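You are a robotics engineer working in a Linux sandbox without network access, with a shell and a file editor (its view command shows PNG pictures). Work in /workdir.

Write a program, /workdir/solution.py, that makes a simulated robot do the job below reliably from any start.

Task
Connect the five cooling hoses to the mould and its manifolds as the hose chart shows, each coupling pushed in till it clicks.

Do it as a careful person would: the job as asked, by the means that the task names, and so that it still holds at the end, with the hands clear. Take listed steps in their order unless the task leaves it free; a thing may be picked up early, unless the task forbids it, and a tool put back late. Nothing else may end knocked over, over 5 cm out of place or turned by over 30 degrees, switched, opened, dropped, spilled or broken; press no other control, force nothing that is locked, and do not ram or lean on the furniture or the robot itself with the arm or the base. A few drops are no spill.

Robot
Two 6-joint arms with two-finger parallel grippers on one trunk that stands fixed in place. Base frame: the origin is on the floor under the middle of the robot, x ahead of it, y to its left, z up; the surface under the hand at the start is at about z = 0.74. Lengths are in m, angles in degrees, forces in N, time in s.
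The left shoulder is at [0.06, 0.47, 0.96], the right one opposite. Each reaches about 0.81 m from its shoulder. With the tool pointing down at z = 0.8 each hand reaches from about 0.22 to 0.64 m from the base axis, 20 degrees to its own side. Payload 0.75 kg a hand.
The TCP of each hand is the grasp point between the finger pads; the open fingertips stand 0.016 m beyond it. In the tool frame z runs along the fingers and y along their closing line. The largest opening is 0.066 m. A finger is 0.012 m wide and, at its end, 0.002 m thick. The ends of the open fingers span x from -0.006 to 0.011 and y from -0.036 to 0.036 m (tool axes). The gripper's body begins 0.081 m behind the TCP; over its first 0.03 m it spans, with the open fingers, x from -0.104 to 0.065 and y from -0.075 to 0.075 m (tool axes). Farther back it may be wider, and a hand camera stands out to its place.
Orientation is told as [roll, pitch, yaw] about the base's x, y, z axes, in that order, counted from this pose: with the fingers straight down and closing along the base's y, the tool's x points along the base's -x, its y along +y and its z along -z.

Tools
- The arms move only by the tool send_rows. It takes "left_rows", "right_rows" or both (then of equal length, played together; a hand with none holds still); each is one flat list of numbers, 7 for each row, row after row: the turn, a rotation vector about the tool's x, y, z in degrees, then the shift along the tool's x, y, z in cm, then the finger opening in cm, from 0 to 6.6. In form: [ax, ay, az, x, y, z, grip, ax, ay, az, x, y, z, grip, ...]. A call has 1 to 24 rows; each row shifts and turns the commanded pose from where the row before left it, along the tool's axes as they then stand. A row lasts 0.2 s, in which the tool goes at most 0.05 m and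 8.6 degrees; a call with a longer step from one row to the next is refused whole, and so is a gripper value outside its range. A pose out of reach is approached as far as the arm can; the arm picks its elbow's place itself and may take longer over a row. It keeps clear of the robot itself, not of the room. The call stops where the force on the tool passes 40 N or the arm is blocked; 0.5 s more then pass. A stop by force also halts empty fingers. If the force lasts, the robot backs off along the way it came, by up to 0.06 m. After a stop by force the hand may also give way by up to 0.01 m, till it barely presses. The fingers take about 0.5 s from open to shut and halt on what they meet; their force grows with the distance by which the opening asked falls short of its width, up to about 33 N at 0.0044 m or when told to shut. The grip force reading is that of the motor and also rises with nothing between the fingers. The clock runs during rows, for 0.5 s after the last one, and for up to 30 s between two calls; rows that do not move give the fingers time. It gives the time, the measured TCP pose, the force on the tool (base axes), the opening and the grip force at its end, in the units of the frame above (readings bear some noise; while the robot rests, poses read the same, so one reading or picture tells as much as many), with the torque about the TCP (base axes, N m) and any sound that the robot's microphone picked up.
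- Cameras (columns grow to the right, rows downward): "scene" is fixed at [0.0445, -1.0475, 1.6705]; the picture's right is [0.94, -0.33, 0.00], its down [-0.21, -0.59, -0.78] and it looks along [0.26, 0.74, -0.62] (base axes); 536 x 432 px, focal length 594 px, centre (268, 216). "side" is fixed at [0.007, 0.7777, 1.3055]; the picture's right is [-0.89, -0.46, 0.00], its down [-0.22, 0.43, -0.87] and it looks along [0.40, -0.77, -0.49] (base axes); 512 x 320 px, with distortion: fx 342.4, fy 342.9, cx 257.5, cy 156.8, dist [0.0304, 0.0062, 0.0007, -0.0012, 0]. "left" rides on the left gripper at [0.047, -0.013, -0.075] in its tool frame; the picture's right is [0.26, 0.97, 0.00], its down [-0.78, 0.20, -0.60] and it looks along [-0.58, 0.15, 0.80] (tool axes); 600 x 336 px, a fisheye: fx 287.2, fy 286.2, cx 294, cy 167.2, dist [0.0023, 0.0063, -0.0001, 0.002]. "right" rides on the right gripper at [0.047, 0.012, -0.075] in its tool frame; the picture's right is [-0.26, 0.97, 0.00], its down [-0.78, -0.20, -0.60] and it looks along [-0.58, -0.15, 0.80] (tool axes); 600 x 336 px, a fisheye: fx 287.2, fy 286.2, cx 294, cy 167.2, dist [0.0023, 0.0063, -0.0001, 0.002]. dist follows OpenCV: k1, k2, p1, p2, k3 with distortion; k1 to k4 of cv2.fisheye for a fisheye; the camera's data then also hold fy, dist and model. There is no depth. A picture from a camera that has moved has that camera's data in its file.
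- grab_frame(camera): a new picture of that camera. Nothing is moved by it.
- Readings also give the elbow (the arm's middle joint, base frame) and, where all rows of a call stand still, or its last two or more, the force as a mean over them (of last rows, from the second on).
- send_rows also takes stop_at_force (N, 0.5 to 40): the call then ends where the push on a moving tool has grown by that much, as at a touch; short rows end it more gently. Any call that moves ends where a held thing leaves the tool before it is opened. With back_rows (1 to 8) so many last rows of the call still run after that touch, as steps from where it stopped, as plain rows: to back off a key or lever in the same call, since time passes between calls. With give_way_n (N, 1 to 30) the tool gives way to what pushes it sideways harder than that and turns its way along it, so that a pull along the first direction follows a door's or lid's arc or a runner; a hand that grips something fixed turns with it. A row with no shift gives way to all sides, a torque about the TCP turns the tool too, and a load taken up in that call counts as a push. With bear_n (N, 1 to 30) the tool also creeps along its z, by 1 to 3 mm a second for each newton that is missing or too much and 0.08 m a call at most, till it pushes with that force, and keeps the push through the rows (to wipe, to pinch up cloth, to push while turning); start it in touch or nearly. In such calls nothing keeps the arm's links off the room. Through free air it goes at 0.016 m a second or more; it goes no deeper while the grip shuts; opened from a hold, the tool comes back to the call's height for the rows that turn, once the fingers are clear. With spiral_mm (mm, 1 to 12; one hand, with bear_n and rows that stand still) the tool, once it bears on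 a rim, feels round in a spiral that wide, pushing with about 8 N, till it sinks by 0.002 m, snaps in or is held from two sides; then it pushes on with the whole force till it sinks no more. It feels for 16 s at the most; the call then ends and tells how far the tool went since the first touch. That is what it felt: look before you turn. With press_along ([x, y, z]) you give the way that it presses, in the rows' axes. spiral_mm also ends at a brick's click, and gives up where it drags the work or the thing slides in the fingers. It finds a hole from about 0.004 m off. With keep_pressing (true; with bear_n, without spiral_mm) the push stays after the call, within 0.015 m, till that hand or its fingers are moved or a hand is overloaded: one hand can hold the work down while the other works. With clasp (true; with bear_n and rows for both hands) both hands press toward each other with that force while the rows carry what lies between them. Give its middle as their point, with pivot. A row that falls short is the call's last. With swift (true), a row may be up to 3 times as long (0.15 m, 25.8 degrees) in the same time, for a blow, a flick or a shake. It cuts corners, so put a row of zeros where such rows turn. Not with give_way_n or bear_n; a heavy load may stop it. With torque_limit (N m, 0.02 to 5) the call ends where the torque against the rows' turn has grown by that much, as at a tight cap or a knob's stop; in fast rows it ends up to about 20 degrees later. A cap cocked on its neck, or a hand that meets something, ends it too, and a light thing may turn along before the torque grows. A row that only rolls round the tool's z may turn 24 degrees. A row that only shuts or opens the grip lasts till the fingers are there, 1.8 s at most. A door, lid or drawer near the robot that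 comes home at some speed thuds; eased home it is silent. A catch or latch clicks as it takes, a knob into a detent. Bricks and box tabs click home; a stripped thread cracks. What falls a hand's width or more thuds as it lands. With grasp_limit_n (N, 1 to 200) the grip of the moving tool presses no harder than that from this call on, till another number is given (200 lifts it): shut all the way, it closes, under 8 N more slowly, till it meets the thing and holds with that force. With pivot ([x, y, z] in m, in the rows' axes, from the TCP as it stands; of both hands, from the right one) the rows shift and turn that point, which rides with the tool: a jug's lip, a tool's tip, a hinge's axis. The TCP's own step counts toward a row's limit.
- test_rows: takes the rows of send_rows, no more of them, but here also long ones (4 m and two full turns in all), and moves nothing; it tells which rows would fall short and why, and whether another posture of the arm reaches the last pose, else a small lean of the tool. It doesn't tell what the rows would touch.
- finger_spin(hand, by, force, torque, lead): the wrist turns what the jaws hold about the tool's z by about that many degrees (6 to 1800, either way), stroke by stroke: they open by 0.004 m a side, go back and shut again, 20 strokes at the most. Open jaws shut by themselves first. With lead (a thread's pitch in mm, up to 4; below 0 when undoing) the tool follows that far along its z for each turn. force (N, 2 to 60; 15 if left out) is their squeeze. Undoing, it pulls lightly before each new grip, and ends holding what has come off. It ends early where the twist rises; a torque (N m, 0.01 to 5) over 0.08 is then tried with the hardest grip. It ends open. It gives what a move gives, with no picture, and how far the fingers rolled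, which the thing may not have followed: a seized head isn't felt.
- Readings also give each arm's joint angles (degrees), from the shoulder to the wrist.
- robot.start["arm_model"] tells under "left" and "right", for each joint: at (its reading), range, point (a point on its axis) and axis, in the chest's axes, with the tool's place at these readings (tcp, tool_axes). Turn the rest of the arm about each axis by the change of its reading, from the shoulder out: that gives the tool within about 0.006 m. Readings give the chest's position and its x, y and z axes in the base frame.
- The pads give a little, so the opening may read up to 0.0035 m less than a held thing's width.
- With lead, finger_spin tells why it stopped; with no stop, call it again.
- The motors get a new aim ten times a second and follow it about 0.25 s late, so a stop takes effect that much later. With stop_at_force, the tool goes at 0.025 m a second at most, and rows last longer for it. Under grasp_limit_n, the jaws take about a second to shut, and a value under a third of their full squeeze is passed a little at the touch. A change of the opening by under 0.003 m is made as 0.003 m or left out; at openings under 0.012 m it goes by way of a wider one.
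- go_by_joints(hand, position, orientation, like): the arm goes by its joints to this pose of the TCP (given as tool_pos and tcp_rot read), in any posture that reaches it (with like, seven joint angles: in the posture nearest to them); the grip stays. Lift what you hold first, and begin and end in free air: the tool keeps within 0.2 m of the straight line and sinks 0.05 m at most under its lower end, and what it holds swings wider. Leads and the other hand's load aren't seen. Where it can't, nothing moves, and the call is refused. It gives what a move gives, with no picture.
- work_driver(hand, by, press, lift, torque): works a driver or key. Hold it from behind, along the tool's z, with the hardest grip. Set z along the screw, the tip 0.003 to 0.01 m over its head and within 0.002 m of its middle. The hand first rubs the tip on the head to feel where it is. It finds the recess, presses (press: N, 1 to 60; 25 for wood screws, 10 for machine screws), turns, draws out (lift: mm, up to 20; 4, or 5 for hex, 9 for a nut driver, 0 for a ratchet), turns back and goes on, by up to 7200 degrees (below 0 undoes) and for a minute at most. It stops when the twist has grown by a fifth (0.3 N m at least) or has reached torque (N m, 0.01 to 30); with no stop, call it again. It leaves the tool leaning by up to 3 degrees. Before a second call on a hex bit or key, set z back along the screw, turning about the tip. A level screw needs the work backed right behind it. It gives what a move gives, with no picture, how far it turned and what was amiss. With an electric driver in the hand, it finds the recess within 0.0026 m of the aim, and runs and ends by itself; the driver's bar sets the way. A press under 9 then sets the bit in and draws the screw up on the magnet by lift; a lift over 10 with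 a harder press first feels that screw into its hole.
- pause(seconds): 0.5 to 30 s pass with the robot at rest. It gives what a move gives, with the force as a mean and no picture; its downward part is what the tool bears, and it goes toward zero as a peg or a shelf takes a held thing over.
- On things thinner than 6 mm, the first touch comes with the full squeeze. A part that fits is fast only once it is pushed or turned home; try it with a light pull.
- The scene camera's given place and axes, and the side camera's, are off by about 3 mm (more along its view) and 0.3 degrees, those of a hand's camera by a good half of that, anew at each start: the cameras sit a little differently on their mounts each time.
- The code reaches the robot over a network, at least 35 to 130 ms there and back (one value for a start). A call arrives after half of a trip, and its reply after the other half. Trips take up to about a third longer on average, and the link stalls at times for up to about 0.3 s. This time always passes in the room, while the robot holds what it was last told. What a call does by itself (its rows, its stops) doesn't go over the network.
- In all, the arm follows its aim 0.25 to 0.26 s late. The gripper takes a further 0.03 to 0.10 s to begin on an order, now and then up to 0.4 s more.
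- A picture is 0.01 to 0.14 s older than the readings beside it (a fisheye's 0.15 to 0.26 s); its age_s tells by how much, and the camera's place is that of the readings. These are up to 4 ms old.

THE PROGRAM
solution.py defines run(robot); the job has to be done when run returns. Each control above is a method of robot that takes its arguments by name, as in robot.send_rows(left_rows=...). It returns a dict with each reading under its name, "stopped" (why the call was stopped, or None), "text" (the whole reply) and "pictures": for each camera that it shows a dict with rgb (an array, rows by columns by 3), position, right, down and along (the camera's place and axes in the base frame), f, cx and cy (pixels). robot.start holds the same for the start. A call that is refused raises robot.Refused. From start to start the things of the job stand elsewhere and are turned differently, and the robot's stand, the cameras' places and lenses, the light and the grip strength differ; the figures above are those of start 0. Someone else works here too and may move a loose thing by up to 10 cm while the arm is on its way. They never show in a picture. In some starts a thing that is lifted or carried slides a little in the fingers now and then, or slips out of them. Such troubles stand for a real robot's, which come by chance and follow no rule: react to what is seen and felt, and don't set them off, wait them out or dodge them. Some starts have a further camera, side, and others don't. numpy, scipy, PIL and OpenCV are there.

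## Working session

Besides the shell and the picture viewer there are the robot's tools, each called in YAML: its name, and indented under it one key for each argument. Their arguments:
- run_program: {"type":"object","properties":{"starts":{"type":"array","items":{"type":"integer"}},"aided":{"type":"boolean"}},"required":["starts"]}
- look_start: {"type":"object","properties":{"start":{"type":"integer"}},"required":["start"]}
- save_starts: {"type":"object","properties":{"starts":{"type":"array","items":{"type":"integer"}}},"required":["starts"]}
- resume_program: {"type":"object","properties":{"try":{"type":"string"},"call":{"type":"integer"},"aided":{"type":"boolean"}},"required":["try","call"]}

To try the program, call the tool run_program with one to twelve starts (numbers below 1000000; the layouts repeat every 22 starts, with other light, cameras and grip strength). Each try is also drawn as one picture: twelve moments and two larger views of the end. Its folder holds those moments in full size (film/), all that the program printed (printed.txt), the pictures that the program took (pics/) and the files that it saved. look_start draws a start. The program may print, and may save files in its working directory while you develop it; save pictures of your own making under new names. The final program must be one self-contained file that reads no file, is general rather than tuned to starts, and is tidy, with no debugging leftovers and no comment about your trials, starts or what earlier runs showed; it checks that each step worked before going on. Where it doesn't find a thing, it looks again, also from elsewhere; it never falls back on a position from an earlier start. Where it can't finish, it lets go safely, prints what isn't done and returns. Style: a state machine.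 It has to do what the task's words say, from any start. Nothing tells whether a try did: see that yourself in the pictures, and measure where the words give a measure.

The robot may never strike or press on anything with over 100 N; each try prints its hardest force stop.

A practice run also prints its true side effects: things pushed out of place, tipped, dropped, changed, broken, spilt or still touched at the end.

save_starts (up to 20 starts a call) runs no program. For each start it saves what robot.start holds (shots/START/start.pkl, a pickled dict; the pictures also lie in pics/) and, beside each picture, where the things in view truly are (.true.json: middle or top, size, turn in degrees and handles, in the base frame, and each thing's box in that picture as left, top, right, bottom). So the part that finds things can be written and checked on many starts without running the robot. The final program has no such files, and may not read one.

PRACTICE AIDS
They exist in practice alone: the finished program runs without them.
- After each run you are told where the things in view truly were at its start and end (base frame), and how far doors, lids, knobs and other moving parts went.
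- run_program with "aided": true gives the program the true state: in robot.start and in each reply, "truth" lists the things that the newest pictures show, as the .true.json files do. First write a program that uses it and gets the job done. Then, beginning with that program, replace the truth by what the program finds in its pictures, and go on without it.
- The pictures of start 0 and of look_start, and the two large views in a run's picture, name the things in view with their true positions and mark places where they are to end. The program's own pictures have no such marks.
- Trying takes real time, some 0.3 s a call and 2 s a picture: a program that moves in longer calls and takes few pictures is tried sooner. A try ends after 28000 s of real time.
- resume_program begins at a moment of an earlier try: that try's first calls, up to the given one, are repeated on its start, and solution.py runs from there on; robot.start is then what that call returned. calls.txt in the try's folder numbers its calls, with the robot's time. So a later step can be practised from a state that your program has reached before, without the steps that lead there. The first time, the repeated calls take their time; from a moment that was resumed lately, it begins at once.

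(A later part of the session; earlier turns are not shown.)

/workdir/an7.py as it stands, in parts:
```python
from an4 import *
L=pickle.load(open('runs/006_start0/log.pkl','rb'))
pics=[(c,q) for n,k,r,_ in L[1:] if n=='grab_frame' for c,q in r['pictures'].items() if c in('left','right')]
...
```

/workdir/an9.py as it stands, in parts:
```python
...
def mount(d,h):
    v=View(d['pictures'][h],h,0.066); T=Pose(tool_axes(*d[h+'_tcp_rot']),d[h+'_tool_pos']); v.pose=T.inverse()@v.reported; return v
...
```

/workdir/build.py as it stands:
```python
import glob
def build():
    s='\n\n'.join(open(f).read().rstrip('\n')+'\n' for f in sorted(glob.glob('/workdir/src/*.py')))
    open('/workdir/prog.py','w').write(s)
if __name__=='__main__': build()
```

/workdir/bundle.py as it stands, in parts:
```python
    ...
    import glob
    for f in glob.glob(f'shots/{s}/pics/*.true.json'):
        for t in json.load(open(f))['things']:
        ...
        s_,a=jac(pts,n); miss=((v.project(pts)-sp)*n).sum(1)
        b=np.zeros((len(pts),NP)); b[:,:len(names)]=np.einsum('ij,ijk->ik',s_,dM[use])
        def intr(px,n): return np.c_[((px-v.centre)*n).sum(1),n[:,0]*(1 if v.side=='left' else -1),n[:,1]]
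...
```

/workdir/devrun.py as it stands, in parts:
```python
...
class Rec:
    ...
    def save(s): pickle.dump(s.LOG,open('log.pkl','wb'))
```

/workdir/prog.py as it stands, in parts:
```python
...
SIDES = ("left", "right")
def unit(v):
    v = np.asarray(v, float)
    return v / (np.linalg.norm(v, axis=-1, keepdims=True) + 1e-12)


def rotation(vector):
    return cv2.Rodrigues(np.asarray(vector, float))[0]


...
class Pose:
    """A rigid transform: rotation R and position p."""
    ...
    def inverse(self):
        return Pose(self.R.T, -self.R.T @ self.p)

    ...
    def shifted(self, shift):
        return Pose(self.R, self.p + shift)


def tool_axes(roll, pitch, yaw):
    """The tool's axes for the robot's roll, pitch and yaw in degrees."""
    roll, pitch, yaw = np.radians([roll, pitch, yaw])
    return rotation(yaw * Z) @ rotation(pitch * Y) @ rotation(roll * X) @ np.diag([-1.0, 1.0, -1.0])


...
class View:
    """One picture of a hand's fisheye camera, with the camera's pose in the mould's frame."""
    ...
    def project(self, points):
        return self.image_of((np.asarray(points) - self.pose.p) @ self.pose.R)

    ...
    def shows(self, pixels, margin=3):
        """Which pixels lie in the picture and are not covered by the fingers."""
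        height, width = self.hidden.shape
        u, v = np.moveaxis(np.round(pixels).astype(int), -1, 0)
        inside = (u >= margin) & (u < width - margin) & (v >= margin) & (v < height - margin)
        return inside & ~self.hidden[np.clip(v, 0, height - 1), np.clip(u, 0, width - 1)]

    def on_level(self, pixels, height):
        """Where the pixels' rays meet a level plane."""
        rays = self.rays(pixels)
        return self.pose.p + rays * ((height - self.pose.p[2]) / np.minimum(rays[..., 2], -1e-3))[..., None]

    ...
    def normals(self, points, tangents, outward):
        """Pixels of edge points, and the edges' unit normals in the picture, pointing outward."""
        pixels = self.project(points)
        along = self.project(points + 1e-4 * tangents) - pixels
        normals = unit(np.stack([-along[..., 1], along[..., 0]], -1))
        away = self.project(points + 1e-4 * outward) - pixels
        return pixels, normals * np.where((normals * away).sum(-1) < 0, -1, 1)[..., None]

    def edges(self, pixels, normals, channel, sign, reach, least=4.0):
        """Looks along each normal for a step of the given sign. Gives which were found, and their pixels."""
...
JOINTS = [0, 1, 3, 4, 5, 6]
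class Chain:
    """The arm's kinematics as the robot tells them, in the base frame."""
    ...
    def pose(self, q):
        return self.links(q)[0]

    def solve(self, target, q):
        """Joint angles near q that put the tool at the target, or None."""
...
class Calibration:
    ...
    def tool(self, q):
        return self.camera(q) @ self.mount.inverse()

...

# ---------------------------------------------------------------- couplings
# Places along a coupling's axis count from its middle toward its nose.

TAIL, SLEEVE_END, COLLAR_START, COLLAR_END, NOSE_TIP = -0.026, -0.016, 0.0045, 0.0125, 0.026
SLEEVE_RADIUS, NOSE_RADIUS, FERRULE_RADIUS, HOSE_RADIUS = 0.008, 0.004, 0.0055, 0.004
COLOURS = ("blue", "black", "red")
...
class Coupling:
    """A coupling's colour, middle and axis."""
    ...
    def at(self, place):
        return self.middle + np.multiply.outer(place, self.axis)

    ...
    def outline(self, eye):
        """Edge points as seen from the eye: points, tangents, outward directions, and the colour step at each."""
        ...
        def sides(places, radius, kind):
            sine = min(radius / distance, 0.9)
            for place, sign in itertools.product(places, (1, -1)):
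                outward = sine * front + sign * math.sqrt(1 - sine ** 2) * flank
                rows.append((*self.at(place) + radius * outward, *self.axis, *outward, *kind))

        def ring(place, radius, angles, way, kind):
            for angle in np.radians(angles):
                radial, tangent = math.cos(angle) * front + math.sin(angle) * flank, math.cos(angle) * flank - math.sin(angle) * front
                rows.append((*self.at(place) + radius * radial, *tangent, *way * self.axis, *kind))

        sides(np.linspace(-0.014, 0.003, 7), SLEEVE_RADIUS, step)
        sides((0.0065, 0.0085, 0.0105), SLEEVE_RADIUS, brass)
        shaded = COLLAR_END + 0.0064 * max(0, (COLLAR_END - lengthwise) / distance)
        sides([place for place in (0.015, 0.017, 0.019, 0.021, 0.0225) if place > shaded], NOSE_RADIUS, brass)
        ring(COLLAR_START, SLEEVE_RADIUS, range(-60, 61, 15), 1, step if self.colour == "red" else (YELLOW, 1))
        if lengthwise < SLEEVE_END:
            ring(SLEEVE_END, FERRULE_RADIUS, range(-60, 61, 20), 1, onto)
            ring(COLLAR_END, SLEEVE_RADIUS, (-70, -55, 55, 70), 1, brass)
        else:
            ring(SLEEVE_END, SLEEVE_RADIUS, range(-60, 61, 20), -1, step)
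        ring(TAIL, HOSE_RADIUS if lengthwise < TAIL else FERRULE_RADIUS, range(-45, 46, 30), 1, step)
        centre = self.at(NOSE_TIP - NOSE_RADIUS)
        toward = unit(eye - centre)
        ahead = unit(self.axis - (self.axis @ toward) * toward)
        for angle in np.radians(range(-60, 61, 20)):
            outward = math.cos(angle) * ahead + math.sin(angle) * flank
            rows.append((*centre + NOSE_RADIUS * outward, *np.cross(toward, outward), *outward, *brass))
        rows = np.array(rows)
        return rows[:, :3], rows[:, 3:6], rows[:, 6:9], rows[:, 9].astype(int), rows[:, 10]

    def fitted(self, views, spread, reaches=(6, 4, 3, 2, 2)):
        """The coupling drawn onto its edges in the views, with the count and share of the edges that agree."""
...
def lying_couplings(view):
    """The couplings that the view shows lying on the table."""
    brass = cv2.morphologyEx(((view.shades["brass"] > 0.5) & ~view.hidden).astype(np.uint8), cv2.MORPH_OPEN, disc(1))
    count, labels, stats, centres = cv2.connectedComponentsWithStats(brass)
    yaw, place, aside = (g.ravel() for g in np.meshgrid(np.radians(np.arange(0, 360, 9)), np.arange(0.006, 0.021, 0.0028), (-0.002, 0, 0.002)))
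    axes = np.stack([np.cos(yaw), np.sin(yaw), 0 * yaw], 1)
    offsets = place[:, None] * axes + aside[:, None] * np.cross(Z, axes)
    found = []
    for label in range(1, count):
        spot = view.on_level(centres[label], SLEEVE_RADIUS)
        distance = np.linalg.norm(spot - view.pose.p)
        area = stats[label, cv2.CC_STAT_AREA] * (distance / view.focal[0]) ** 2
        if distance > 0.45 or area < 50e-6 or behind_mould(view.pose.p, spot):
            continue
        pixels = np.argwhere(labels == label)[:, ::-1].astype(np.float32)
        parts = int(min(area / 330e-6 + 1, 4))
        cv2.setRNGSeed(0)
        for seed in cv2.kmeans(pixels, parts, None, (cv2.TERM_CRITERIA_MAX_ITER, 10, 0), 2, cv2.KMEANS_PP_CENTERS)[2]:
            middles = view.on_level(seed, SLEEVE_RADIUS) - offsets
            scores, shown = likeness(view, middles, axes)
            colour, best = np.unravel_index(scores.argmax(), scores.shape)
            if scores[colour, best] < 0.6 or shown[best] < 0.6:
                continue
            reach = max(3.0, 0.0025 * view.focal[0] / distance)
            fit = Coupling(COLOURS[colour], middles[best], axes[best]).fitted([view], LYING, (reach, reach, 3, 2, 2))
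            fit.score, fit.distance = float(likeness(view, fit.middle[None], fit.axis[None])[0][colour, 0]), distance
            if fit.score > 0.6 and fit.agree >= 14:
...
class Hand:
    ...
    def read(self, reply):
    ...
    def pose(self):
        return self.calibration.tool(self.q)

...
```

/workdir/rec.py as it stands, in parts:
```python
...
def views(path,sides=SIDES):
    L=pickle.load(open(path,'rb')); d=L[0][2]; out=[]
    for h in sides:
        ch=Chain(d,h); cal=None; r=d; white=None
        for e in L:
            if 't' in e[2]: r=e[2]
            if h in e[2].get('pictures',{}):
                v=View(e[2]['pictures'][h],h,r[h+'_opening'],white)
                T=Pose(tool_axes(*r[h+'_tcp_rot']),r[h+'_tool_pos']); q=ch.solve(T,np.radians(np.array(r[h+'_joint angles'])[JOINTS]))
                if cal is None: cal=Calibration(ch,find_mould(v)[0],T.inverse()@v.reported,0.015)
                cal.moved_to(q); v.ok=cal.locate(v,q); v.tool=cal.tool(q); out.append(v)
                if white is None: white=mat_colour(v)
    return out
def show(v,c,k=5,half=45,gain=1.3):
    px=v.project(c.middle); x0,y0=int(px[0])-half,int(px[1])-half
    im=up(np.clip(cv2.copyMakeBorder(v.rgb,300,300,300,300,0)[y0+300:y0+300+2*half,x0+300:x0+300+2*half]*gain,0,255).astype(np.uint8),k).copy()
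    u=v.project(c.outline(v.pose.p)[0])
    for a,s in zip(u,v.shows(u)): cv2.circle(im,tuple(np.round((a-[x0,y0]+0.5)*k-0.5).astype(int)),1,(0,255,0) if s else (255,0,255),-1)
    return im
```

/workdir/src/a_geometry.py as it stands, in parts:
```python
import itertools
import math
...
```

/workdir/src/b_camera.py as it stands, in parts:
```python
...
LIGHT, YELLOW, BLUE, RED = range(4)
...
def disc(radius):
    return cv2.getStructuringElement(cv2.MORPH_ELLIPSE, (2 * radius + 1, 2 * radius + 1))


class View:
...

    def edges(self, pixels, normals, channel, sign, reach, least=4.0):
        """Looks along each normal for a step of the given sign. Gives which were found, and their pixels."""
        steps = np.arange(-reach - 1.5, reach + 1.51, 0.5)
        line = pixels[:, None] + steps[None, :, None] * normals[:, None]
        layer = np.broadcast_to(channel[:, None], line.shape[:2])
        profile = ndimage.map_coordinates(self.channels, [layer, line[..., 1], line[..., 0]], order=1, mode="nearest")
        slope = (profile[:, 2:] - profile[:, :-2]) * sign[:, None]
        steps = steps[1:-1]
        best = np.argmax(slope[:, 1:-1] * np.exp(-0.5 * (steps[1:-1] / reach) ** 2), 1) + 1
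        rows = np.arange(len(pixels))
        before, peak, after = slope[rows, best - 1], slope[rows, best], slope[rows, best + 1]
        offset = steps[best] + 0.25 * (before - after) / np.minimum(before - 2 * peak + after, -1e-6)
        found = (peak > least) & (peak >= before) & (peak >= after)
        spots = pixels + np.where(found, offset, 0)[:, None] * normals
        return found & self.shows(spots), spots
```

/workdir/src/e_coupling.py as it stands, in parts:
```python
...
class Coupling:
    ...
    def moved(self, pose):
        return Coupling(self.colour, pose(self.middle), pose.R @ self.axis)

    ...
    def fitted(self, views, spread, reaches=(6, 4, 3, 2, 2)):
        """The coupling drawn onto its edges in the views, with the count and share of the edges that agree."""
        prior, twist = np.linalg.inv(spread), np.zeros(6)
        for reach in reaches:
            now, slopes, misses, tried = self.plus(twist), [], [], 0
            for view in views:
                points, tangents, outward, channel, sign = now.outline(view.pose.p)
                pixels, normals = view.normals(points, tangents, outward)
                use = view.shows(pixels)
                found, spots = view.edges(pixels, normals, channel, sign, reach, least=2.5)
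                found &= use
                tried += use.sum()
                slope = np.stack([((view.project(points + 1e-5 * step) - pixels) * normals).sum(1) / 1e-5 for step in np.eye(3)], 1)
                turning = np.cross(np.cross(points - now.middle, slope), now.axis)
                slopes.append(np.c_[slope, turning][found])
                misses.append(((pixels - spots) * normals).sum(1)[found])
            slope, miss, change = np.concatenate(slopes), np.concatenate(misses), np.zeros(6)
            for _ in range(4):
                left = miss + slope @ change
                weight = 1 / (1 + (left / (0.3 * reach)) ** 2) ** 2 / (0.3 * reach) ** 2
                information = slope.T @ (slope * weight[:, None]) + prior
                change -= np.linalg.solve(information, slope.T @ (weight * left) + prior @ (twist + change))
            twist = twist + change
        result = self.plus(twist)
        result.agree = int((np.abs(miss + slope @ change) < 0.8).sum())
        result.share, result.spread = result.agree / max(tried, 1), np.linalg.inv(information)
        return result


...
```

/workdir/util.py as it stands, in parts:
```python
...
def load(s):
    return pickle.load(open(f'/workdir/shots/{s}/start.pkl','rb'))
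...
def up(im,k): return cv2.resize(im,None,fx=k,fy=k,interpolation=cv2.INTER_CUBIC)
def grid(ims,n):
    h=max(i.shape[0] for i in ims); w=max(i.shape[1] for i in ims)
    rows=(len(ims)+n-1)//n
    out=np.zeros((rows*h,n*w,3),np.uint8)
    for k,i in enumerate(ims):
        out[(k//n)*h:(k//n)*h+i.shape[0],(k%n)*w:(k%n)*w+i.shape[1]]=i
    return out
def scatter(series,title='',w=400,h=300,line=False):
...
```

View /workdir/tmp/a.png

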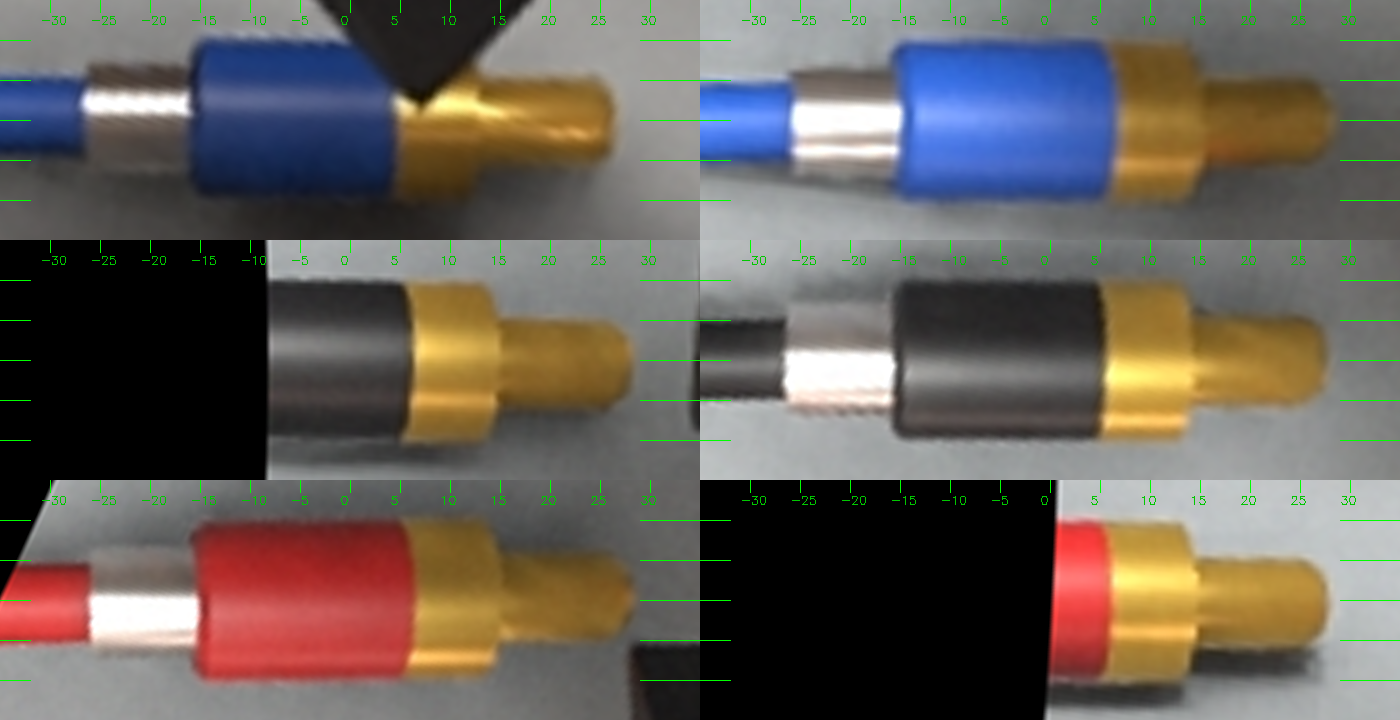

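```bash
cd /workdir; python - <<'EOF'
p='/workdir/src/e_coupling.py'; s=open(p).read()
s=s.replace('''TAIL, SLEEVE_END, COLLAR_START, COLLAR_END, NOSE_TIP = -0.026, -0.016, 0.0045, 0.0125, 0.026
SLEEVE_RADIUS, NOSE_RADIUS, FERRULE_RADIUS, HOSE_RADIUS = 0.008, 0.004, 0.0055, 0.004''','''TAIL, SLEEVE_END, COLLAR_START, COLLAR_END, NOSE_TIP = -0.0265, -0.016, 0.0047, 0.0128, 0.0267
SLEEVE_RADIUS, COLLAR_RADIUS, NOSE_RADIUS, FERRULE_RADIUS, HOSE_RADIUS = 0.0078, 0.0079, 0.00435, 0.0055, 0.004
NOSE_ROUNDING, LYING_HEIGHT = 0.003, 0.008''')
s=s.replace("sides((0.0065, 0.0085, 0.0105), SLEEVE_RADIUS, brass)","sides((0.0065, 0.0085, 0.0105), COLLAR_RADIUS, brass)")
s=s.replace("ring(COLLAR_END, SLEEVE_RADIUS, (-70, -55, 55, 70), 1, brass)","ring(COLLAR_END, COLLAR_RADIUS, (-70, -55, 55, 70), 1, brass)")
s=s.replace("centre = self.at(NOSE_TIP - NOSE_RADIUS)","centre = self.at(NOSE_TIP - NOSE_ROUNDING)")
s=s.replace("rows.append((*centre + NOSE_RADIUS * outward, *np.cross(toward, outward), *outward, *brass))","""rim = (NOSE_RADIUS - NOSE_ROUNDING) * unit(outward - (outward @ self.axis) * self.axis)
            rows.append((*centre + rim + NOSE_ROUNDING * outward, *np.cross(toward, outward), *outward, *brass))""")
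s=s.replace("view.on_level(centres[label], SLEEVE_RADIUS)","view.on_level(centres[label], LYING_HEIGHT)").replace("view.on_level(seed, SLEEVE_RADIUS)","view.on_level(seed, LYING_HEIGHT)")
open(p,'w').write(s)
EOF
python build.py
cat > bundle2.py <<'EOF'
from rec import *
import prog, json, glob
names=['TAIL','SLEEVE_END','COLLAR_START','COLLAR_END','NOSE_TIP','SLEEVE_RADIUS','COLLAR_RADIUS','NOSE_RADIUS','FERRULE_RADIUS','HOSE_RADIUS','NOSE_ROUNDING']
obs=[]
for path,s,yc in [('006_start0',0,0),('006_start1',1,.05),('006_start4',4,.05),('007_start0',0,0)]:
    V=views(f'/workdir/runs/{path}/log.pkl'); tr={}
    if path[:3]=='007': V=V[:4]
    for f in glob.glob(f'shots/{s}/pics/*.true.json'):
        for t in json.load(open(f))['things']:
            if 'coupling' in t['name']: tr[tuple(t['centre'])]=t
    T=[Coupling(t['name'].split()[0],np.r_[np.array(t['centre'][:2])-[0.535,yc],0.008],rotation(np.radians(t['yaw']+90)*Z)@X) for t in tr.values() if t['centre'][2]<0.7485]
    for k,v in enumerate(V):
        if k==0 or V[k-1].side!=v.side: continue
        for c in T:
            if np.linalg.norm(c.middle-v.pose.p)<0.16 and v.shows(v.project(c.at(np.array([-0.016,0.0,0.02])))).all(): obs.append((v,c))
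print(len(obs))
sp=np.diag([.0007,.0007,.0005,.012,.012,.012])**2
for col in (COLOURS,)*3+(('blue',),('black',),('red',)):
    H=np.zeros((11,11)); g=np.zeros(11); sh=[]; off=[]
    for v,c in obs:
        if c.colour not in col: continue
        f=c.fitted([v],sp,(3,3,2,2)); sh.append(f.share); off.append(np.r_[(f.middle-c.middle)@c.axis,f.middle[2],f.axis[2]])
        P,Tn,O,ch,sg=f.outline(v.pose.p); px,n=v.normals(P,Tn,O); ok,spots=v.edges(px,n,ch,sg,2.5,2.5); ok&=v.shows(px)
        s=np.stack([((v.project(P+1e-5*e)-px)*n).sum(1)/1e-5 for e in np.eye(3)],1); A=np.c_[s,np.cross(np.cross(P-f.middle,s),f.axis)]; B=[]
        for nme in names:
            o=getattr(prog,nme); setattr(prog,nme,o+1e-7); P2=f.outline(v.pose.p)[0]; setattr(prog,nme,o)
            B.append(((P2-P)*s).sum(1)/1e-7 if P2.shape==P.shape else 0*s[:,0])
        B=np.array(B).T; r=((px-spots)*n).sum(1); w=ok/(1+(r/1.2)**2)**2/.6**2
        tw=np.r_[f.middle-c.middle,f.axis-c.axis]; Pi=np.linalg.inv(sp)
        Haa=A.T@(A*w[:,None])+Pi; Hab=A.T@(B*w[:,None]); K=np.linalg.solve(Haa,Hab)
        H+=B.T@(B*w[:,None])-Hab.T@K; g+=B.T@(w*r)-K.T@(A.T@(w*r)+Pi@tw)
    C=np.linalg.inv(H+np.eye(11)/.001**2); dx=-C@g
    print(col,len(sh),np.mean(sh).round(2),np.mean(off,0)*1e3,' '.join('%s %.2f(%.2f)'%(n[:8],(getattr(prog,n)+d)*1e3,s*1e3) for n,d,s in zip(names,dx,np.sqrt(np.diag(C)))))
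    if len(col)==3:
        for n,d in zip(names,dx): setattr(prog,n,getattr(prog,n)+d)
EOF
python bundle2.py
```

```text
94
('blue', 'black', 'red') 94 0.56 [-0.09  7.87 -2.52] TAIL -25.98(0.13) SLEEVE_E -15.73(0.10) COLLAR_S 4.35(0.08) COLLAR_E 12.08(0.10) NOSE_TIP 26.90(0.16) SLEEVE_R 7.74(0.01) COLLAR_R 7.85(0.02) NOSE_RAD 4.20(0.02) FERRULE_ 5.37(0.09) HOSE_RAD 3.57(0.22) NOSE_ROU 3.45(0.24)
('blue', 'black', 'red') 94 0.67 [ 0.07  7.97 -2.43] TAIL -25.83(0.11) SLEEVE_E -15.64(0.09) COLLAR_S 4.32(0.08) COLLAR_E 12.08(0.09) NOSE_TIP 26.99(0.16) SLEEVE_R 7.72(0.01) COLLAR_R 7.81(0.02) NOSE_RAD 4.17(0.02) FERRULE_ 5.47(0.07) HOSE_RAD 3.99(0.18) NOSE_ROU 3.53(0.23)
('blue', 'black', 'red') 94 0.7 [ 0.04  8.02 -1.93] TAIL -25.80(0.10) SLEEVE_E -15.62(0.09) COLLAR_S 4.32(0.08) COLLAR_E 12.10(0.09) NOSE_TIP 27.03(0.16) SLEEVE_R 7.72(0.01) COLLAR_R 7.80(0.02) NOSE_RAD 4.16(0.01) FERRULE_ 5.53(0.07) HOSE_RAD 4.22(0.13) NOSE_ROU 3.55(0.23)
('blue',) 28 0.7 [-0.05  7.97 -3.11] TAIL -25.87(0.20) SLEEVE_E -15.77(0.16) COLLAR_S 4.23(0.15) COLLAR_E 11.84(0.17) NOSE_TIP 26.74(0.29) SLEEVE_R 7.69(0.02) COLLAR_R 7.83(0.03) NOSE_RAD 4.16(0.03) FERRULE_ 5.67(0.12) HOSE_RAD 4.41(0.26) NOSE_ROU 3.34(0.42)
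('black',) 37 0.74 [-0.17  8.02  0.89] TAIL -26.08(0.16) SLEEVE_E -15.80(0.13) COLLAR_S 4.17(0.12) COLLAR_E 11.97(0.14) NOSE_TIP 26.95(0.22) SLEEVE_R 7.69(0.02) COLLAR_R 7.81(0.03) NOSE_RAD 4.16(0.02) FERRULE_ 5.43(0.09) HOSE_RAD 5.25(0.29) NOSE_ROU 3.57(0.33)
('red',) 29 0.64 [ 0.27  8.17 -2.53] TAIL -25.55(0.17) SLEEVE_E -15.33(0.16) COLLAR_S 4.60(0.14) COLLAR_E 12.44(0.16) NOSE_TIP 27.34(0.26) SLEEVE_R 7.79(0.02) COLLAR_R 7.78(0.03) NOSE_RAD 4.16(0.03) FERRULE_ 6.19(0.18) HOSE_RAD 4.19(0.19) NOSE_ROU 3.57(0.38)
```

```bash
cd /workdir; python - <<'EOF'
p='/workdir/src/e_coupling.py'; s=open(p).read()
s=s.replace('-0.0265, -0.016, 0.0047, 0.0128, 0.0267','-0.026, -0.0158, 0.0043, 0.012, 0.0269').replace('0.0078, 0.0079, 0.00435, 0.0055, 0.004','0.0077, 0.0078, 0.00416, 0.0055, 0.0042').replace('NOSE_ROUNDING, LYING_HEIGHT = 0.003,','NOSE_ROUNDING, LYING_HEIGHT = 0.0035,')
open(p,'w').write(s)
EOF
python build.py; python - <<'EOF'
import sys; sys.path.insert(0,'/workdir')
from rec import *
ims=[]
for s in (0,1,2):
    d=load(s); h='left'; v=View(d['pictures'][h],h,0.066); T=Pose(tool_axes(*d[h+'_tcp_rot']),d[h+'_tool_pos']); v.pose=Pose(T.inverse().R@v.reported.R,[0.047,-0.013,-0.075])
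    im=up(np.clip(v.rgb[50:250,90:500]*1.5,0,255).astype(np.uint8),3).copy()
    for sg in (1,-1):
        for p in ([6,33.6,16],[-6,33.6,16],[6,35.6,16],[-11.5,33.6,-14],[11.5,33.6,-14]):
            u=v.project(np.array(p)*[1e-3,sg*1e-3,1e-3]); cv2.circle(im,tuple(np.round((u-[90,50]+.5)*3-.5).astype(int)),2,(0,255,0),-1)
    ims.append(im)
save('a',grid(ims[:2],1))
EOF
```

```text
(no output)
```

View /workdir/tmp/a.png

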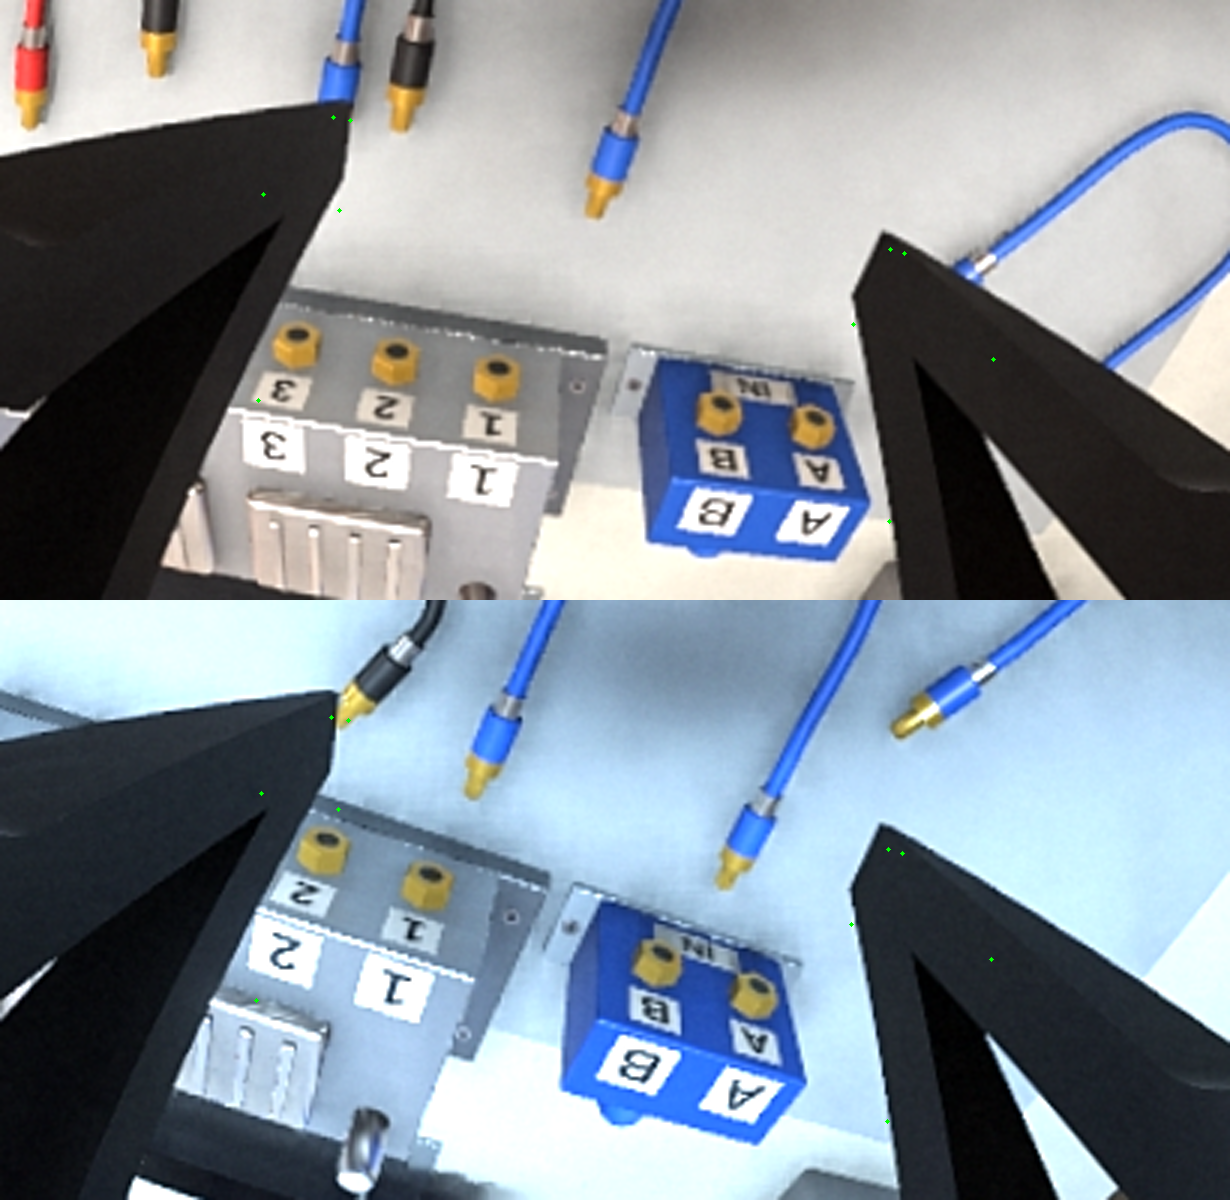

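```bash
cd /workdir; cat > bundle3.py <<'EOF'
from rec import *
P=dict(xh=.006,xl=-.004,h=.0333,sl=.2,sy=.0,t=.002,ox=.2,oy=.4)
def model(p):
    R=[]
    for s in (1,-1):
        a=np.array([p['xh'],s*p['h'],.016]); b=np.array([p['xl'],s*p['h'],.016]); c=b+.03*np.array([-p['sl'],s*p['sy'],-1]); o=a+s*p['t']*Y; e=o+.02*np.array([p['ox'],s*p['oy'],-1])
        for u,w,out,n in ((a,b,-s*Y,6),(b,c,-s*Y,10),(o,e,X,10)):
            for f in 0.15+.7*(np.arange(n)+.5)/n: R.append(np.r_[u+f*(w-u),unit(w-u),out])
    R=np.array(R); return R[:,:3],R[:,3:6],R[:,6:]
V=[]
for s in range(40):
    d=load(s)
    for h in SIDES:
        v=View(d['pictures'][h],h,0.066); T=Pose(tool_axes(*d[h+'_tcp_rot']),d[h+'_tool_pos']); v.nom=T.inverse()@v.reported; v.off=np.zeros(3); V.append(v)
print([np.round(np.mean([v.nom.p for v in V[k::2]],0)*1e3,2) for k in (0,1)],np.std([v.nom.p for v in V[::2]],0)*1e3)
names=list(P)
for reach in (14,12,8,6,4,3,2,2):
    H=np.zeros((8,8)); g=np.zeros(8); pts,tn,out=model(P); dM=np.stack([(model({**P,n:P[n]+1e-6})[0]-pts)/1e-6 for n in names],-1); sh=[]
    for v in V:
        v.pose=v.nom.shifted(v.off); v.hidden[:]=False
        px,n=v.normals(pts,tn,out); ok,sp=v.edges(px,n,np.zeros(len(px),int),np.ones(len(px)),reach,6)
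        s=np.stack([((v.project(pts+1e-5*e)-px)*n).sum(1)/1e-5 for e in np.eye(3)],1); A=-s; B=np.einsum('ij,ijk->ik',s,dM)
        r=((px-sp)*n).sum(1); w=ok/(1+(r/(.5*reach))**2)**2/(.3*reach)**2; Pi=np.eye(3)/.002**2
        Haa=A.T@(A*w[:,None])+Pi; Hab=A.T@(B*w[:,None]); v.K=np.linalg.solve(Haa,Hab); ga=A.T@(w*r)+Pi@v.off; v.st=-np.linalg.solve(Haa,ga)
        H+=B.T@(B*w[:,None])-Hab.T@v.K; g+=B.T@(w*r)-v.K.T@ga; sh.append((ok&(abs(r)<.7)).mean())
    dx=-np.linalg.solve(H+np.diag(1/np.array([.002,.002,.001,.1,.1,.002,.05,.2])**2),g)
    for n,d in zip(names,dx): P[n]+=d
    for v in V: v.off=v.off+v.st-v.K@dx
    print(reach,np.mean(sh).round(2),np.min(sh).round(2),{n:round(float(x),4) for n,x in P.items()})
for k in (0,1):
    O=np.array([v.off for v in V[k::2]])*1e3; print(O.mean(0),O.std(0),O.min(0),O.max(0),O[:2]); O=np.array([v.pose.p for v in V[k::2]])*1e3; print('   true',O.mean(0),O.std(0),O.min(0),O.max(0))
print([ (s,round(abs(V[2*s+k].pose.p[1])*1e3,1)) for s in range(40) for k in (0,1) if abs(V[2*s+k].pose.p[1])>0.0145])
EOF
python bundle3.py
```

```text
[array([ 47.31, -12.7 , -75.66]), array([ 47.13,  12.68, -75.15])] [0.81 0.92 0.14]
14 0.09 0.0 {'xh': 0.0081, 'xl': -0.0018, 'h': 0.033, 'sl': 0.3015, 'sy': 0.0627, 't': 0.0027, 'ox': 0.2038, 'oy': 0.4191}
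12 0.68 0.13 {'xh': 0.0083, 'xl': -0.0012, 'h': 0.0328, 'sl': 0.3455, 'sy': 0.0903, 't': 0.0029, 'ox': 0.2017, 'oy': 0.4274}
8 0.93 0.5 {'xh': 0.0083, 'xl': -0.0012, 'h': 0.0328, 'sl': 0.3535, 'sy': 0.095, 't': 0.003, 'ox': 0.2034, 'oy': 0.4214}
6 0.97 0.87 {'xh': 0.0083, 'xl': -0.0012, 'h': 0.0328, 'sl': 0.3533, 'sy': 0.095, 't': 0.0029, 'ox': 0.2031, 'oy': 0.4239}
4 0.95 0.87 {'xh': 0.0083, 'xl': -0.0012, 'h': 0.0328, 'sl': 0.3519, 'sy': 0.0945, 't': 0.0029, 'ox': 0.2032, 'oy': 0.4226}
3 0.93 0.77 {'xh': 0.0083, 'xl': -0.0012, 'h': 0.0328, 'sl': 0.3509, 'sy': 0.0941, 't': 0.0029, 'ox': 0.2035, 'oy': 0.4215}
2 0.86 0.67 {'xh': 0.0083, 'xl': -0.0012, 'h': 0.0328, 'sl': 0.3515, 'sy': 0.0944, 't': 0.003, 'ox': 0.2048, 'oy': 0.4162}
2 0.87 0.73 {'xh': 0.0083, 'xl': -0.0012, 'h': 0.0328, 'sl': 0.3511, 'sy': 0.0941, 't': 0.003, 'ox': 0.2049, 'oy': 0.418}
[-0.01  0.56  0.17] [1.64 1.37 1.52] [-2.77 -2.15 -3.6 ] [3.6  3.01 3.57] [[ 1.44  2.01 -0.54]
 [-1.88  1.76  0.86]]
   true [ 47.29 -12.15 -75.49] [1.43 0.96 1.53] [ 44.23 -14.13 -79.21] [ 50.1  -10.17 -72.17]
[ 0.01 -0.36 -0.17] [1.31 1.16 1.83] [-2.37 -2.68 -5.28] [2.9  1.45 3.02] [[-0.74 -1.95  0.15]
 [ 0.01  1.22  0.42]]
   true [ 47.15  12.31 -75.32] [1.31 0.96 1.78] [ 45.11  10.36 -80.15] [ 49.63  14.34 -72.2 ]
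[]
```

```bash
cd /workdir; python - <<'EOF'
p='/workdir/src/b_camera.py'; s=open(p).read()
s+='''

# The finger's inner face in the tool frame: its end, and how its front and back edges run toward the wrist.
FINGER_END, FINGER_BACK, FINGER_FRONT, FINGER_THICKNESS = 0.016, 0.0083, -0.0012, 0.003
FINGER_FRONT_EDGE, FINGER_BACK_EDGE = np.array([-0.351, 0.094, -1.0]), np.array([0.205, 0.418, -1.0])


def camera_mount(views, reported):
    """The camera's pose in the tool frame, corrected by where the open fingertips show in the views."""
    rows = []
    for mirror in (np.ones(3), np.array([1, -1, 1])):
        back, front = (np.array([x, views[0].opening / 2 - 0.0002, FINGER_END]) for x in (FINGER_BACK, FINGER_FRONT))
        for start, run, outward in ((back, front - back, -Y), (front, 0.03 * FINGER_FRONT_EDGE, -Y),
                                    (back + FINGER_THICKNESS * Y, 0.02 * FINGER_BACK_EDGE, X)):
            rows += [np.r_[start + share * run, unit(run), outward] * np.tile(mirror, 3) for share in np.linspace(0.2, 0.8, 9)]
    points, tangents, outward = np.split(np.array(rows), 3, axis=1)
    shift = np.zeros(3)
    for reach in (14, 10, 6, 4, 3, 2):
        information, pull = np.eye(3) / 0.002 ** 2, shift / 0.002 ** 2
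        for view in map(copy.copy, views):
            view.pose, view.hidden = reported.shifted(shift), np.zeros_like(view.hidden)
            pixels, normals = view.normals(points, tangents, outward)
            found, spots = view.edges(pixels, normals, np.full(len(points), LIGHT), np.ones(len(points)), reach, least=6)
            slope, miss = -view.slopes(points, normals), ((pixels - spots) * normals).sum(1)
            weight = found / (1 + (miss / (0.5 * reach)) ** 2) ** 2 / (0.3 * reach) ** 2
            information, pull = information + slope.T @ (slope * weight[:, None]), pull + slope.T @ (weight * miss)
        shift = shift - np.linalg.solve(information, pull)
    return reported.shifted(shift)


def view_of_the_grip(view, mount):
    """The view in the tool frame, with only the finger next to the camera hiding anything."""
    view = copy.copy(view)
    view.pose = mount
    mirror = np.array([1, np.sign(mount.p[1]), 1])
    back, front = (np.array([x, 0.0078, FINGER_END]) for x in (FINGER_BACK, FINGER_FRONT))
    outline = [back + 0.04 * FINGER_BACK_EDGE, back + FINGER_THICKNESS * Y, back,
               *(front + run * FINGER_FRONT_EDGE for run in np.arange(0, 0.061, 0.01)), front + 0.06 * FINGER_FRONT_EDGE + 0.03 * Y]
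    mask = cv2.fillPoly(np.zeros(view.hidden.shape, np.uint8), [np.round(view.project(np.array(outline) * mirror)).astype(np.int32)], 1)
    view.hidden = cv2.dilate(mask, disc(2)) > 0
    return view
'''
s=s.replace('''    def edges(self''','''    def slopes(self, points, normals):
        """How far each point's image moves along its normal as the point moves."""
        pixels = self.project(points)
        return np.stack([((self.project(points + 1e-5 * step) - pixels) * normals).sum(1) / 1e-5 for step in np.eye(3)], 1)

    def edges(self''')
open(p,'w').write(s)
p='/workdir/src/a_geometry.py'; s=open(p).read()
s=s.replace('import itertools','import copy\nimport itertools')
open(p,'w').write(s)
p='/workdir/src/e_coupling.py'; s=open(p).read()
s=s.replace("slope = np.stack([((view.project(points + 1e-5 * step) - pixels) * normals).sum(1) / 1e-5 for step in np.eye(3)], 1)","slope = view.slopes(points, normals)")
open(p,'w').write(s)
p='/workdir/rec.py'; s=open(p).read()
s=s.replace("T.inverse()@v.reported,0.015)","camera_mount([v],T.inverse()@v.reported),0.015)").replace("v.tool=cal.tool(q);","v.tool=cal.tool(q); v.mount=cal.mount; v.r=r;")
open(p,'w').write(s)
EOF
python build.py
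python - <<'EOF'
import sys; sys.path.insert(0,'/workdir')
from rec import *
V=views('/workdir/runs/007_start0/log.pkl',['left'])
c=Coupling('blue',[-0.096,0.144,0.008],rotation(np.radians(-5)*Z)@X)
sp=np.diag([.004,.004,.004,.1,.1,.1])**2
ims=[]
for k in (1,2,3):
    f=c.fitted([V[k]],sp); print(k,f.middle*1e3,f.axis,f.agree,f.share,np.sqrt(np.diag(f.spread))*1e3,V[k].tool.p*1e3,V[k].agree)
ims.append(show(V[k],f,4,60))
f=c.fitted(V[1:4],sp); print(f.middle*1e3,f.axis,f.agree,f.share)
g=f.moved(V[4].tool.inverse()); print('tool',g.middle*1e3,g.axis); g.middle[1]=0; g.axis[1]=0
sp=np.diag([.003,.0005,.003,.06,.02,.06])**2
for k in (4,5,6,8,10,11,12):
    w=view_of_the_grip(V[k],V[k].mount)
    t=g.fitted([w],sp); f=t.moved(V[k].tool); print(k,t.middle*1e3,t.axis,'tip',f.at(NOSE_TIP)*1e3,f.axis,t.agree,round(t.share,2),np.sqrt(np.diag(t.spread))*1e3,V[k].agree); ims.append(show(w,t,4,60))
save('a',grid(ims[:6],3))
EOF
```

```text
1 [-94.28 144.64   5.92] [ 1.   -0.09  0.  ] 38 0.6666666666666666 [ 0.83  0.09  1.04 99.6  10.7  13.55] [-110.36  142.88   83.91] 60
2 [-96.01 144.55   7.95] [ 1.   -0.08 -0.01] 33 0.6 [ 0.8   0.09  0.64 99.62 10.09 10.26] [-107.69  141.72   39.78] 34
3 [-95.01 144.51   7.67] [ 1.   -0.08 -0.02] 30 0.5769230769230769 [ 0.74  0.07  0.44 99.66 10.17 10.04] [-104.22  141.87   19.93] 40
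[-95.97 144.51   8.09] [ 1.   -0.09 -0.01] 97 0.5950920245398773
tool [-1.81  3.53 13.92] [-0.9  -0.    0.44]
4 [-1.18 -0.1  12.53] [-0.9  -0.02  0.43] tip [-70.69 138.26   9.03] [ 0.99 -0.1  -0.  ] 20 0.49 [ 0.82  0.23  1.22 54.09  7.83 27.1 ] 55
5 [-1.5  -0.04 12.92] [-0.9  -0.02  0.43] tip [-73.29 141.18  49.66] [ 0.99 -0.1  -0.01] 22 0.54 [ 0.75  0.22  1.13 54.1   7.54 27.21] 65
6 [-1.42 -0.08 12.88] [-0.9  -0.01  0.43] tip [-44.82 111.55  50.95] [ 1.   -0.01  0.  ] 19 0.46 [ 0.63  0.18  0.99 54.3   5.91 27.08] 94
8 [-1.46  0.02 12.98] [-0.91 -0.01  0.42] tip [-20.25 109.42  49.73] [ 1.   -0.01  0.  ] 20 0.49 [ 0.68  0.2   1.05 54.42  6.34 26.65] 87
10 [-1.31 -0.04 12.63] [-0.9  -0.01  0.43] tip [-13.05 109.62  51.43] [ 1.   -0.    0.01] 23 0.56 [ 0.55  0.16  0.86 54.44  5.91 26.72] 88
11 [-1.15 -0.09 12.4 ] [-0.9  -0.01  0.43] tip [ -9.99 109.42  51.12] [ 1.   -0.01  0.  ] 22 0.54 [ 0.55  0.16  0.86 54.32  5.19 26.85] 92
12 [-1.34 -0.01 12.77] [-0.9  -0.01  0.43] tip [ -9.67 107.32  48.95] [ 1.   -0.01 -0.  ] 23 0.55 [ 0.6   0.16  0.95 54.49  4.99 26.83] 95
```

View /workdir/tmp/a.png

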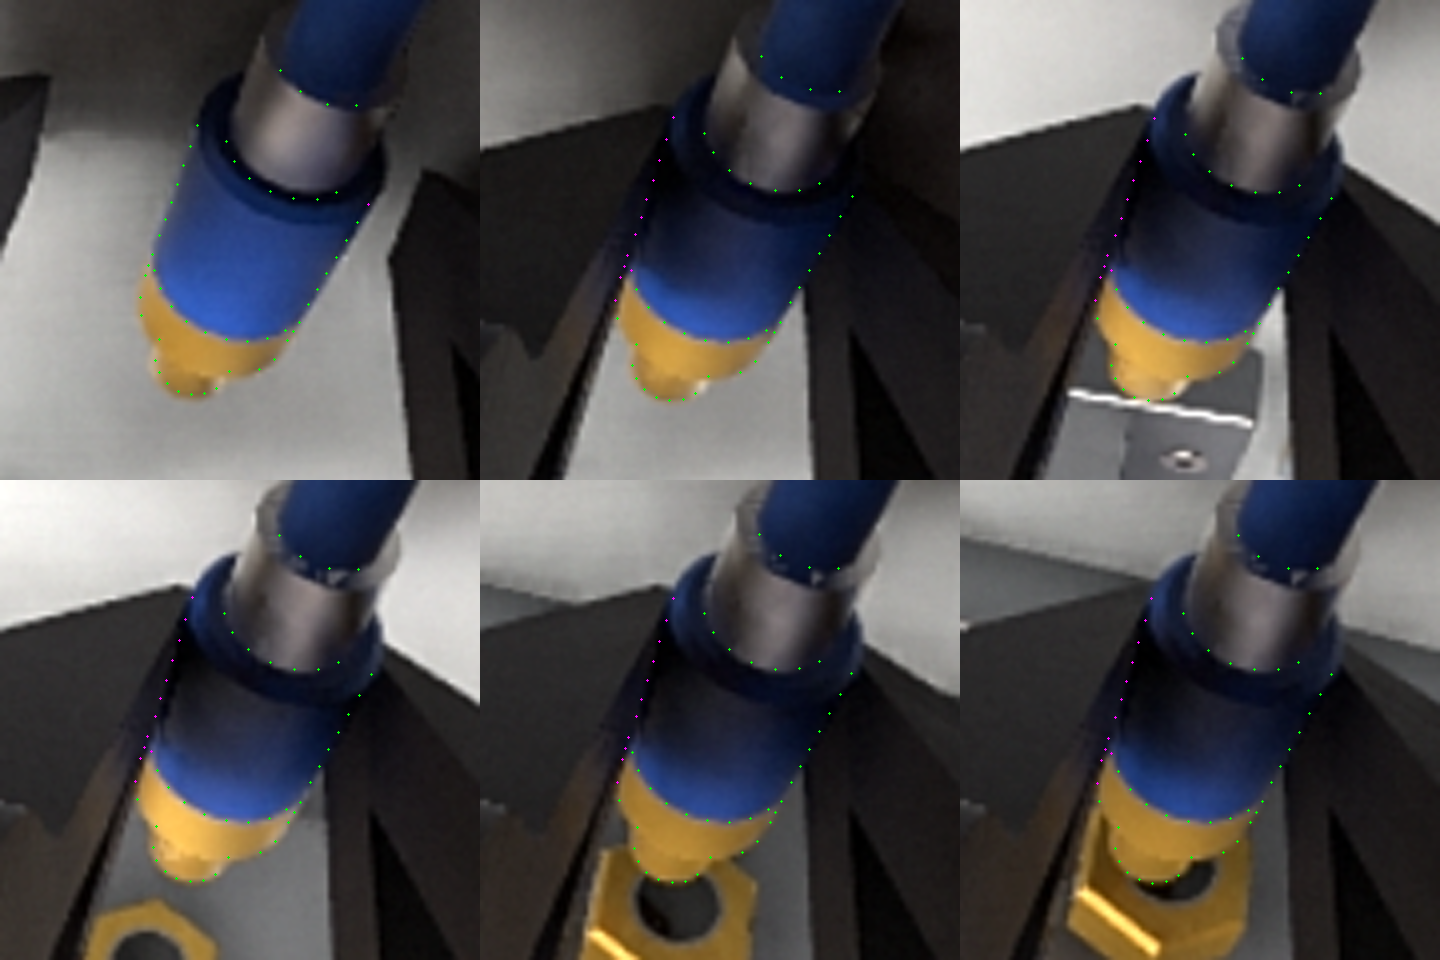

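```bash
cd /workdir; cat > an18.py <<'EOF'
from rec import *
S=[[] for j in range(6)]
for s in (0,1,4):
  L=pickle.load(open(f'runs/006_start{s}/log.pkl','rb'))
  d=L[0][2]
  for h in SIDES:
    ch=Chain(d,h); qp=None; D=[]
    for e in L[1:]:
        if e[0]=='send_rows' and h+'_rows' in e[1]:
            r=e[2]; qj=np.radians(np.array(r[h+'_joint angles'])[JOINTS])
            q=ch.solve(Pose(tool_axes(*r[h+'_tcp_rot']),r[h+'_tool_pos']),qj)
            qc=ch.solve(Pose(e[3][h][1],e[3][h][0]),q)
            if qp is not None and len(e[1][h+'_rows'])<=14: D.append(np.degrees(np.r_[qc-qp,qc-q]))
            qp=q
    D=np.array(D)
    for j in range(6):
        c=(np.percentile(D[:,6+j],15)+np.percentile(D[:,6+j],85))/2; k=abs(D[:,j]-c)<2.5
        S[j].append((D[k,j]-c,D[k,6+j]-c))
save('a',grid([scatter(S[j],'joint %d lead after vs before'%j,w=480,h=330) for j in range(6)],3))
EOF
python an18.py
```

```text
(no output)
```

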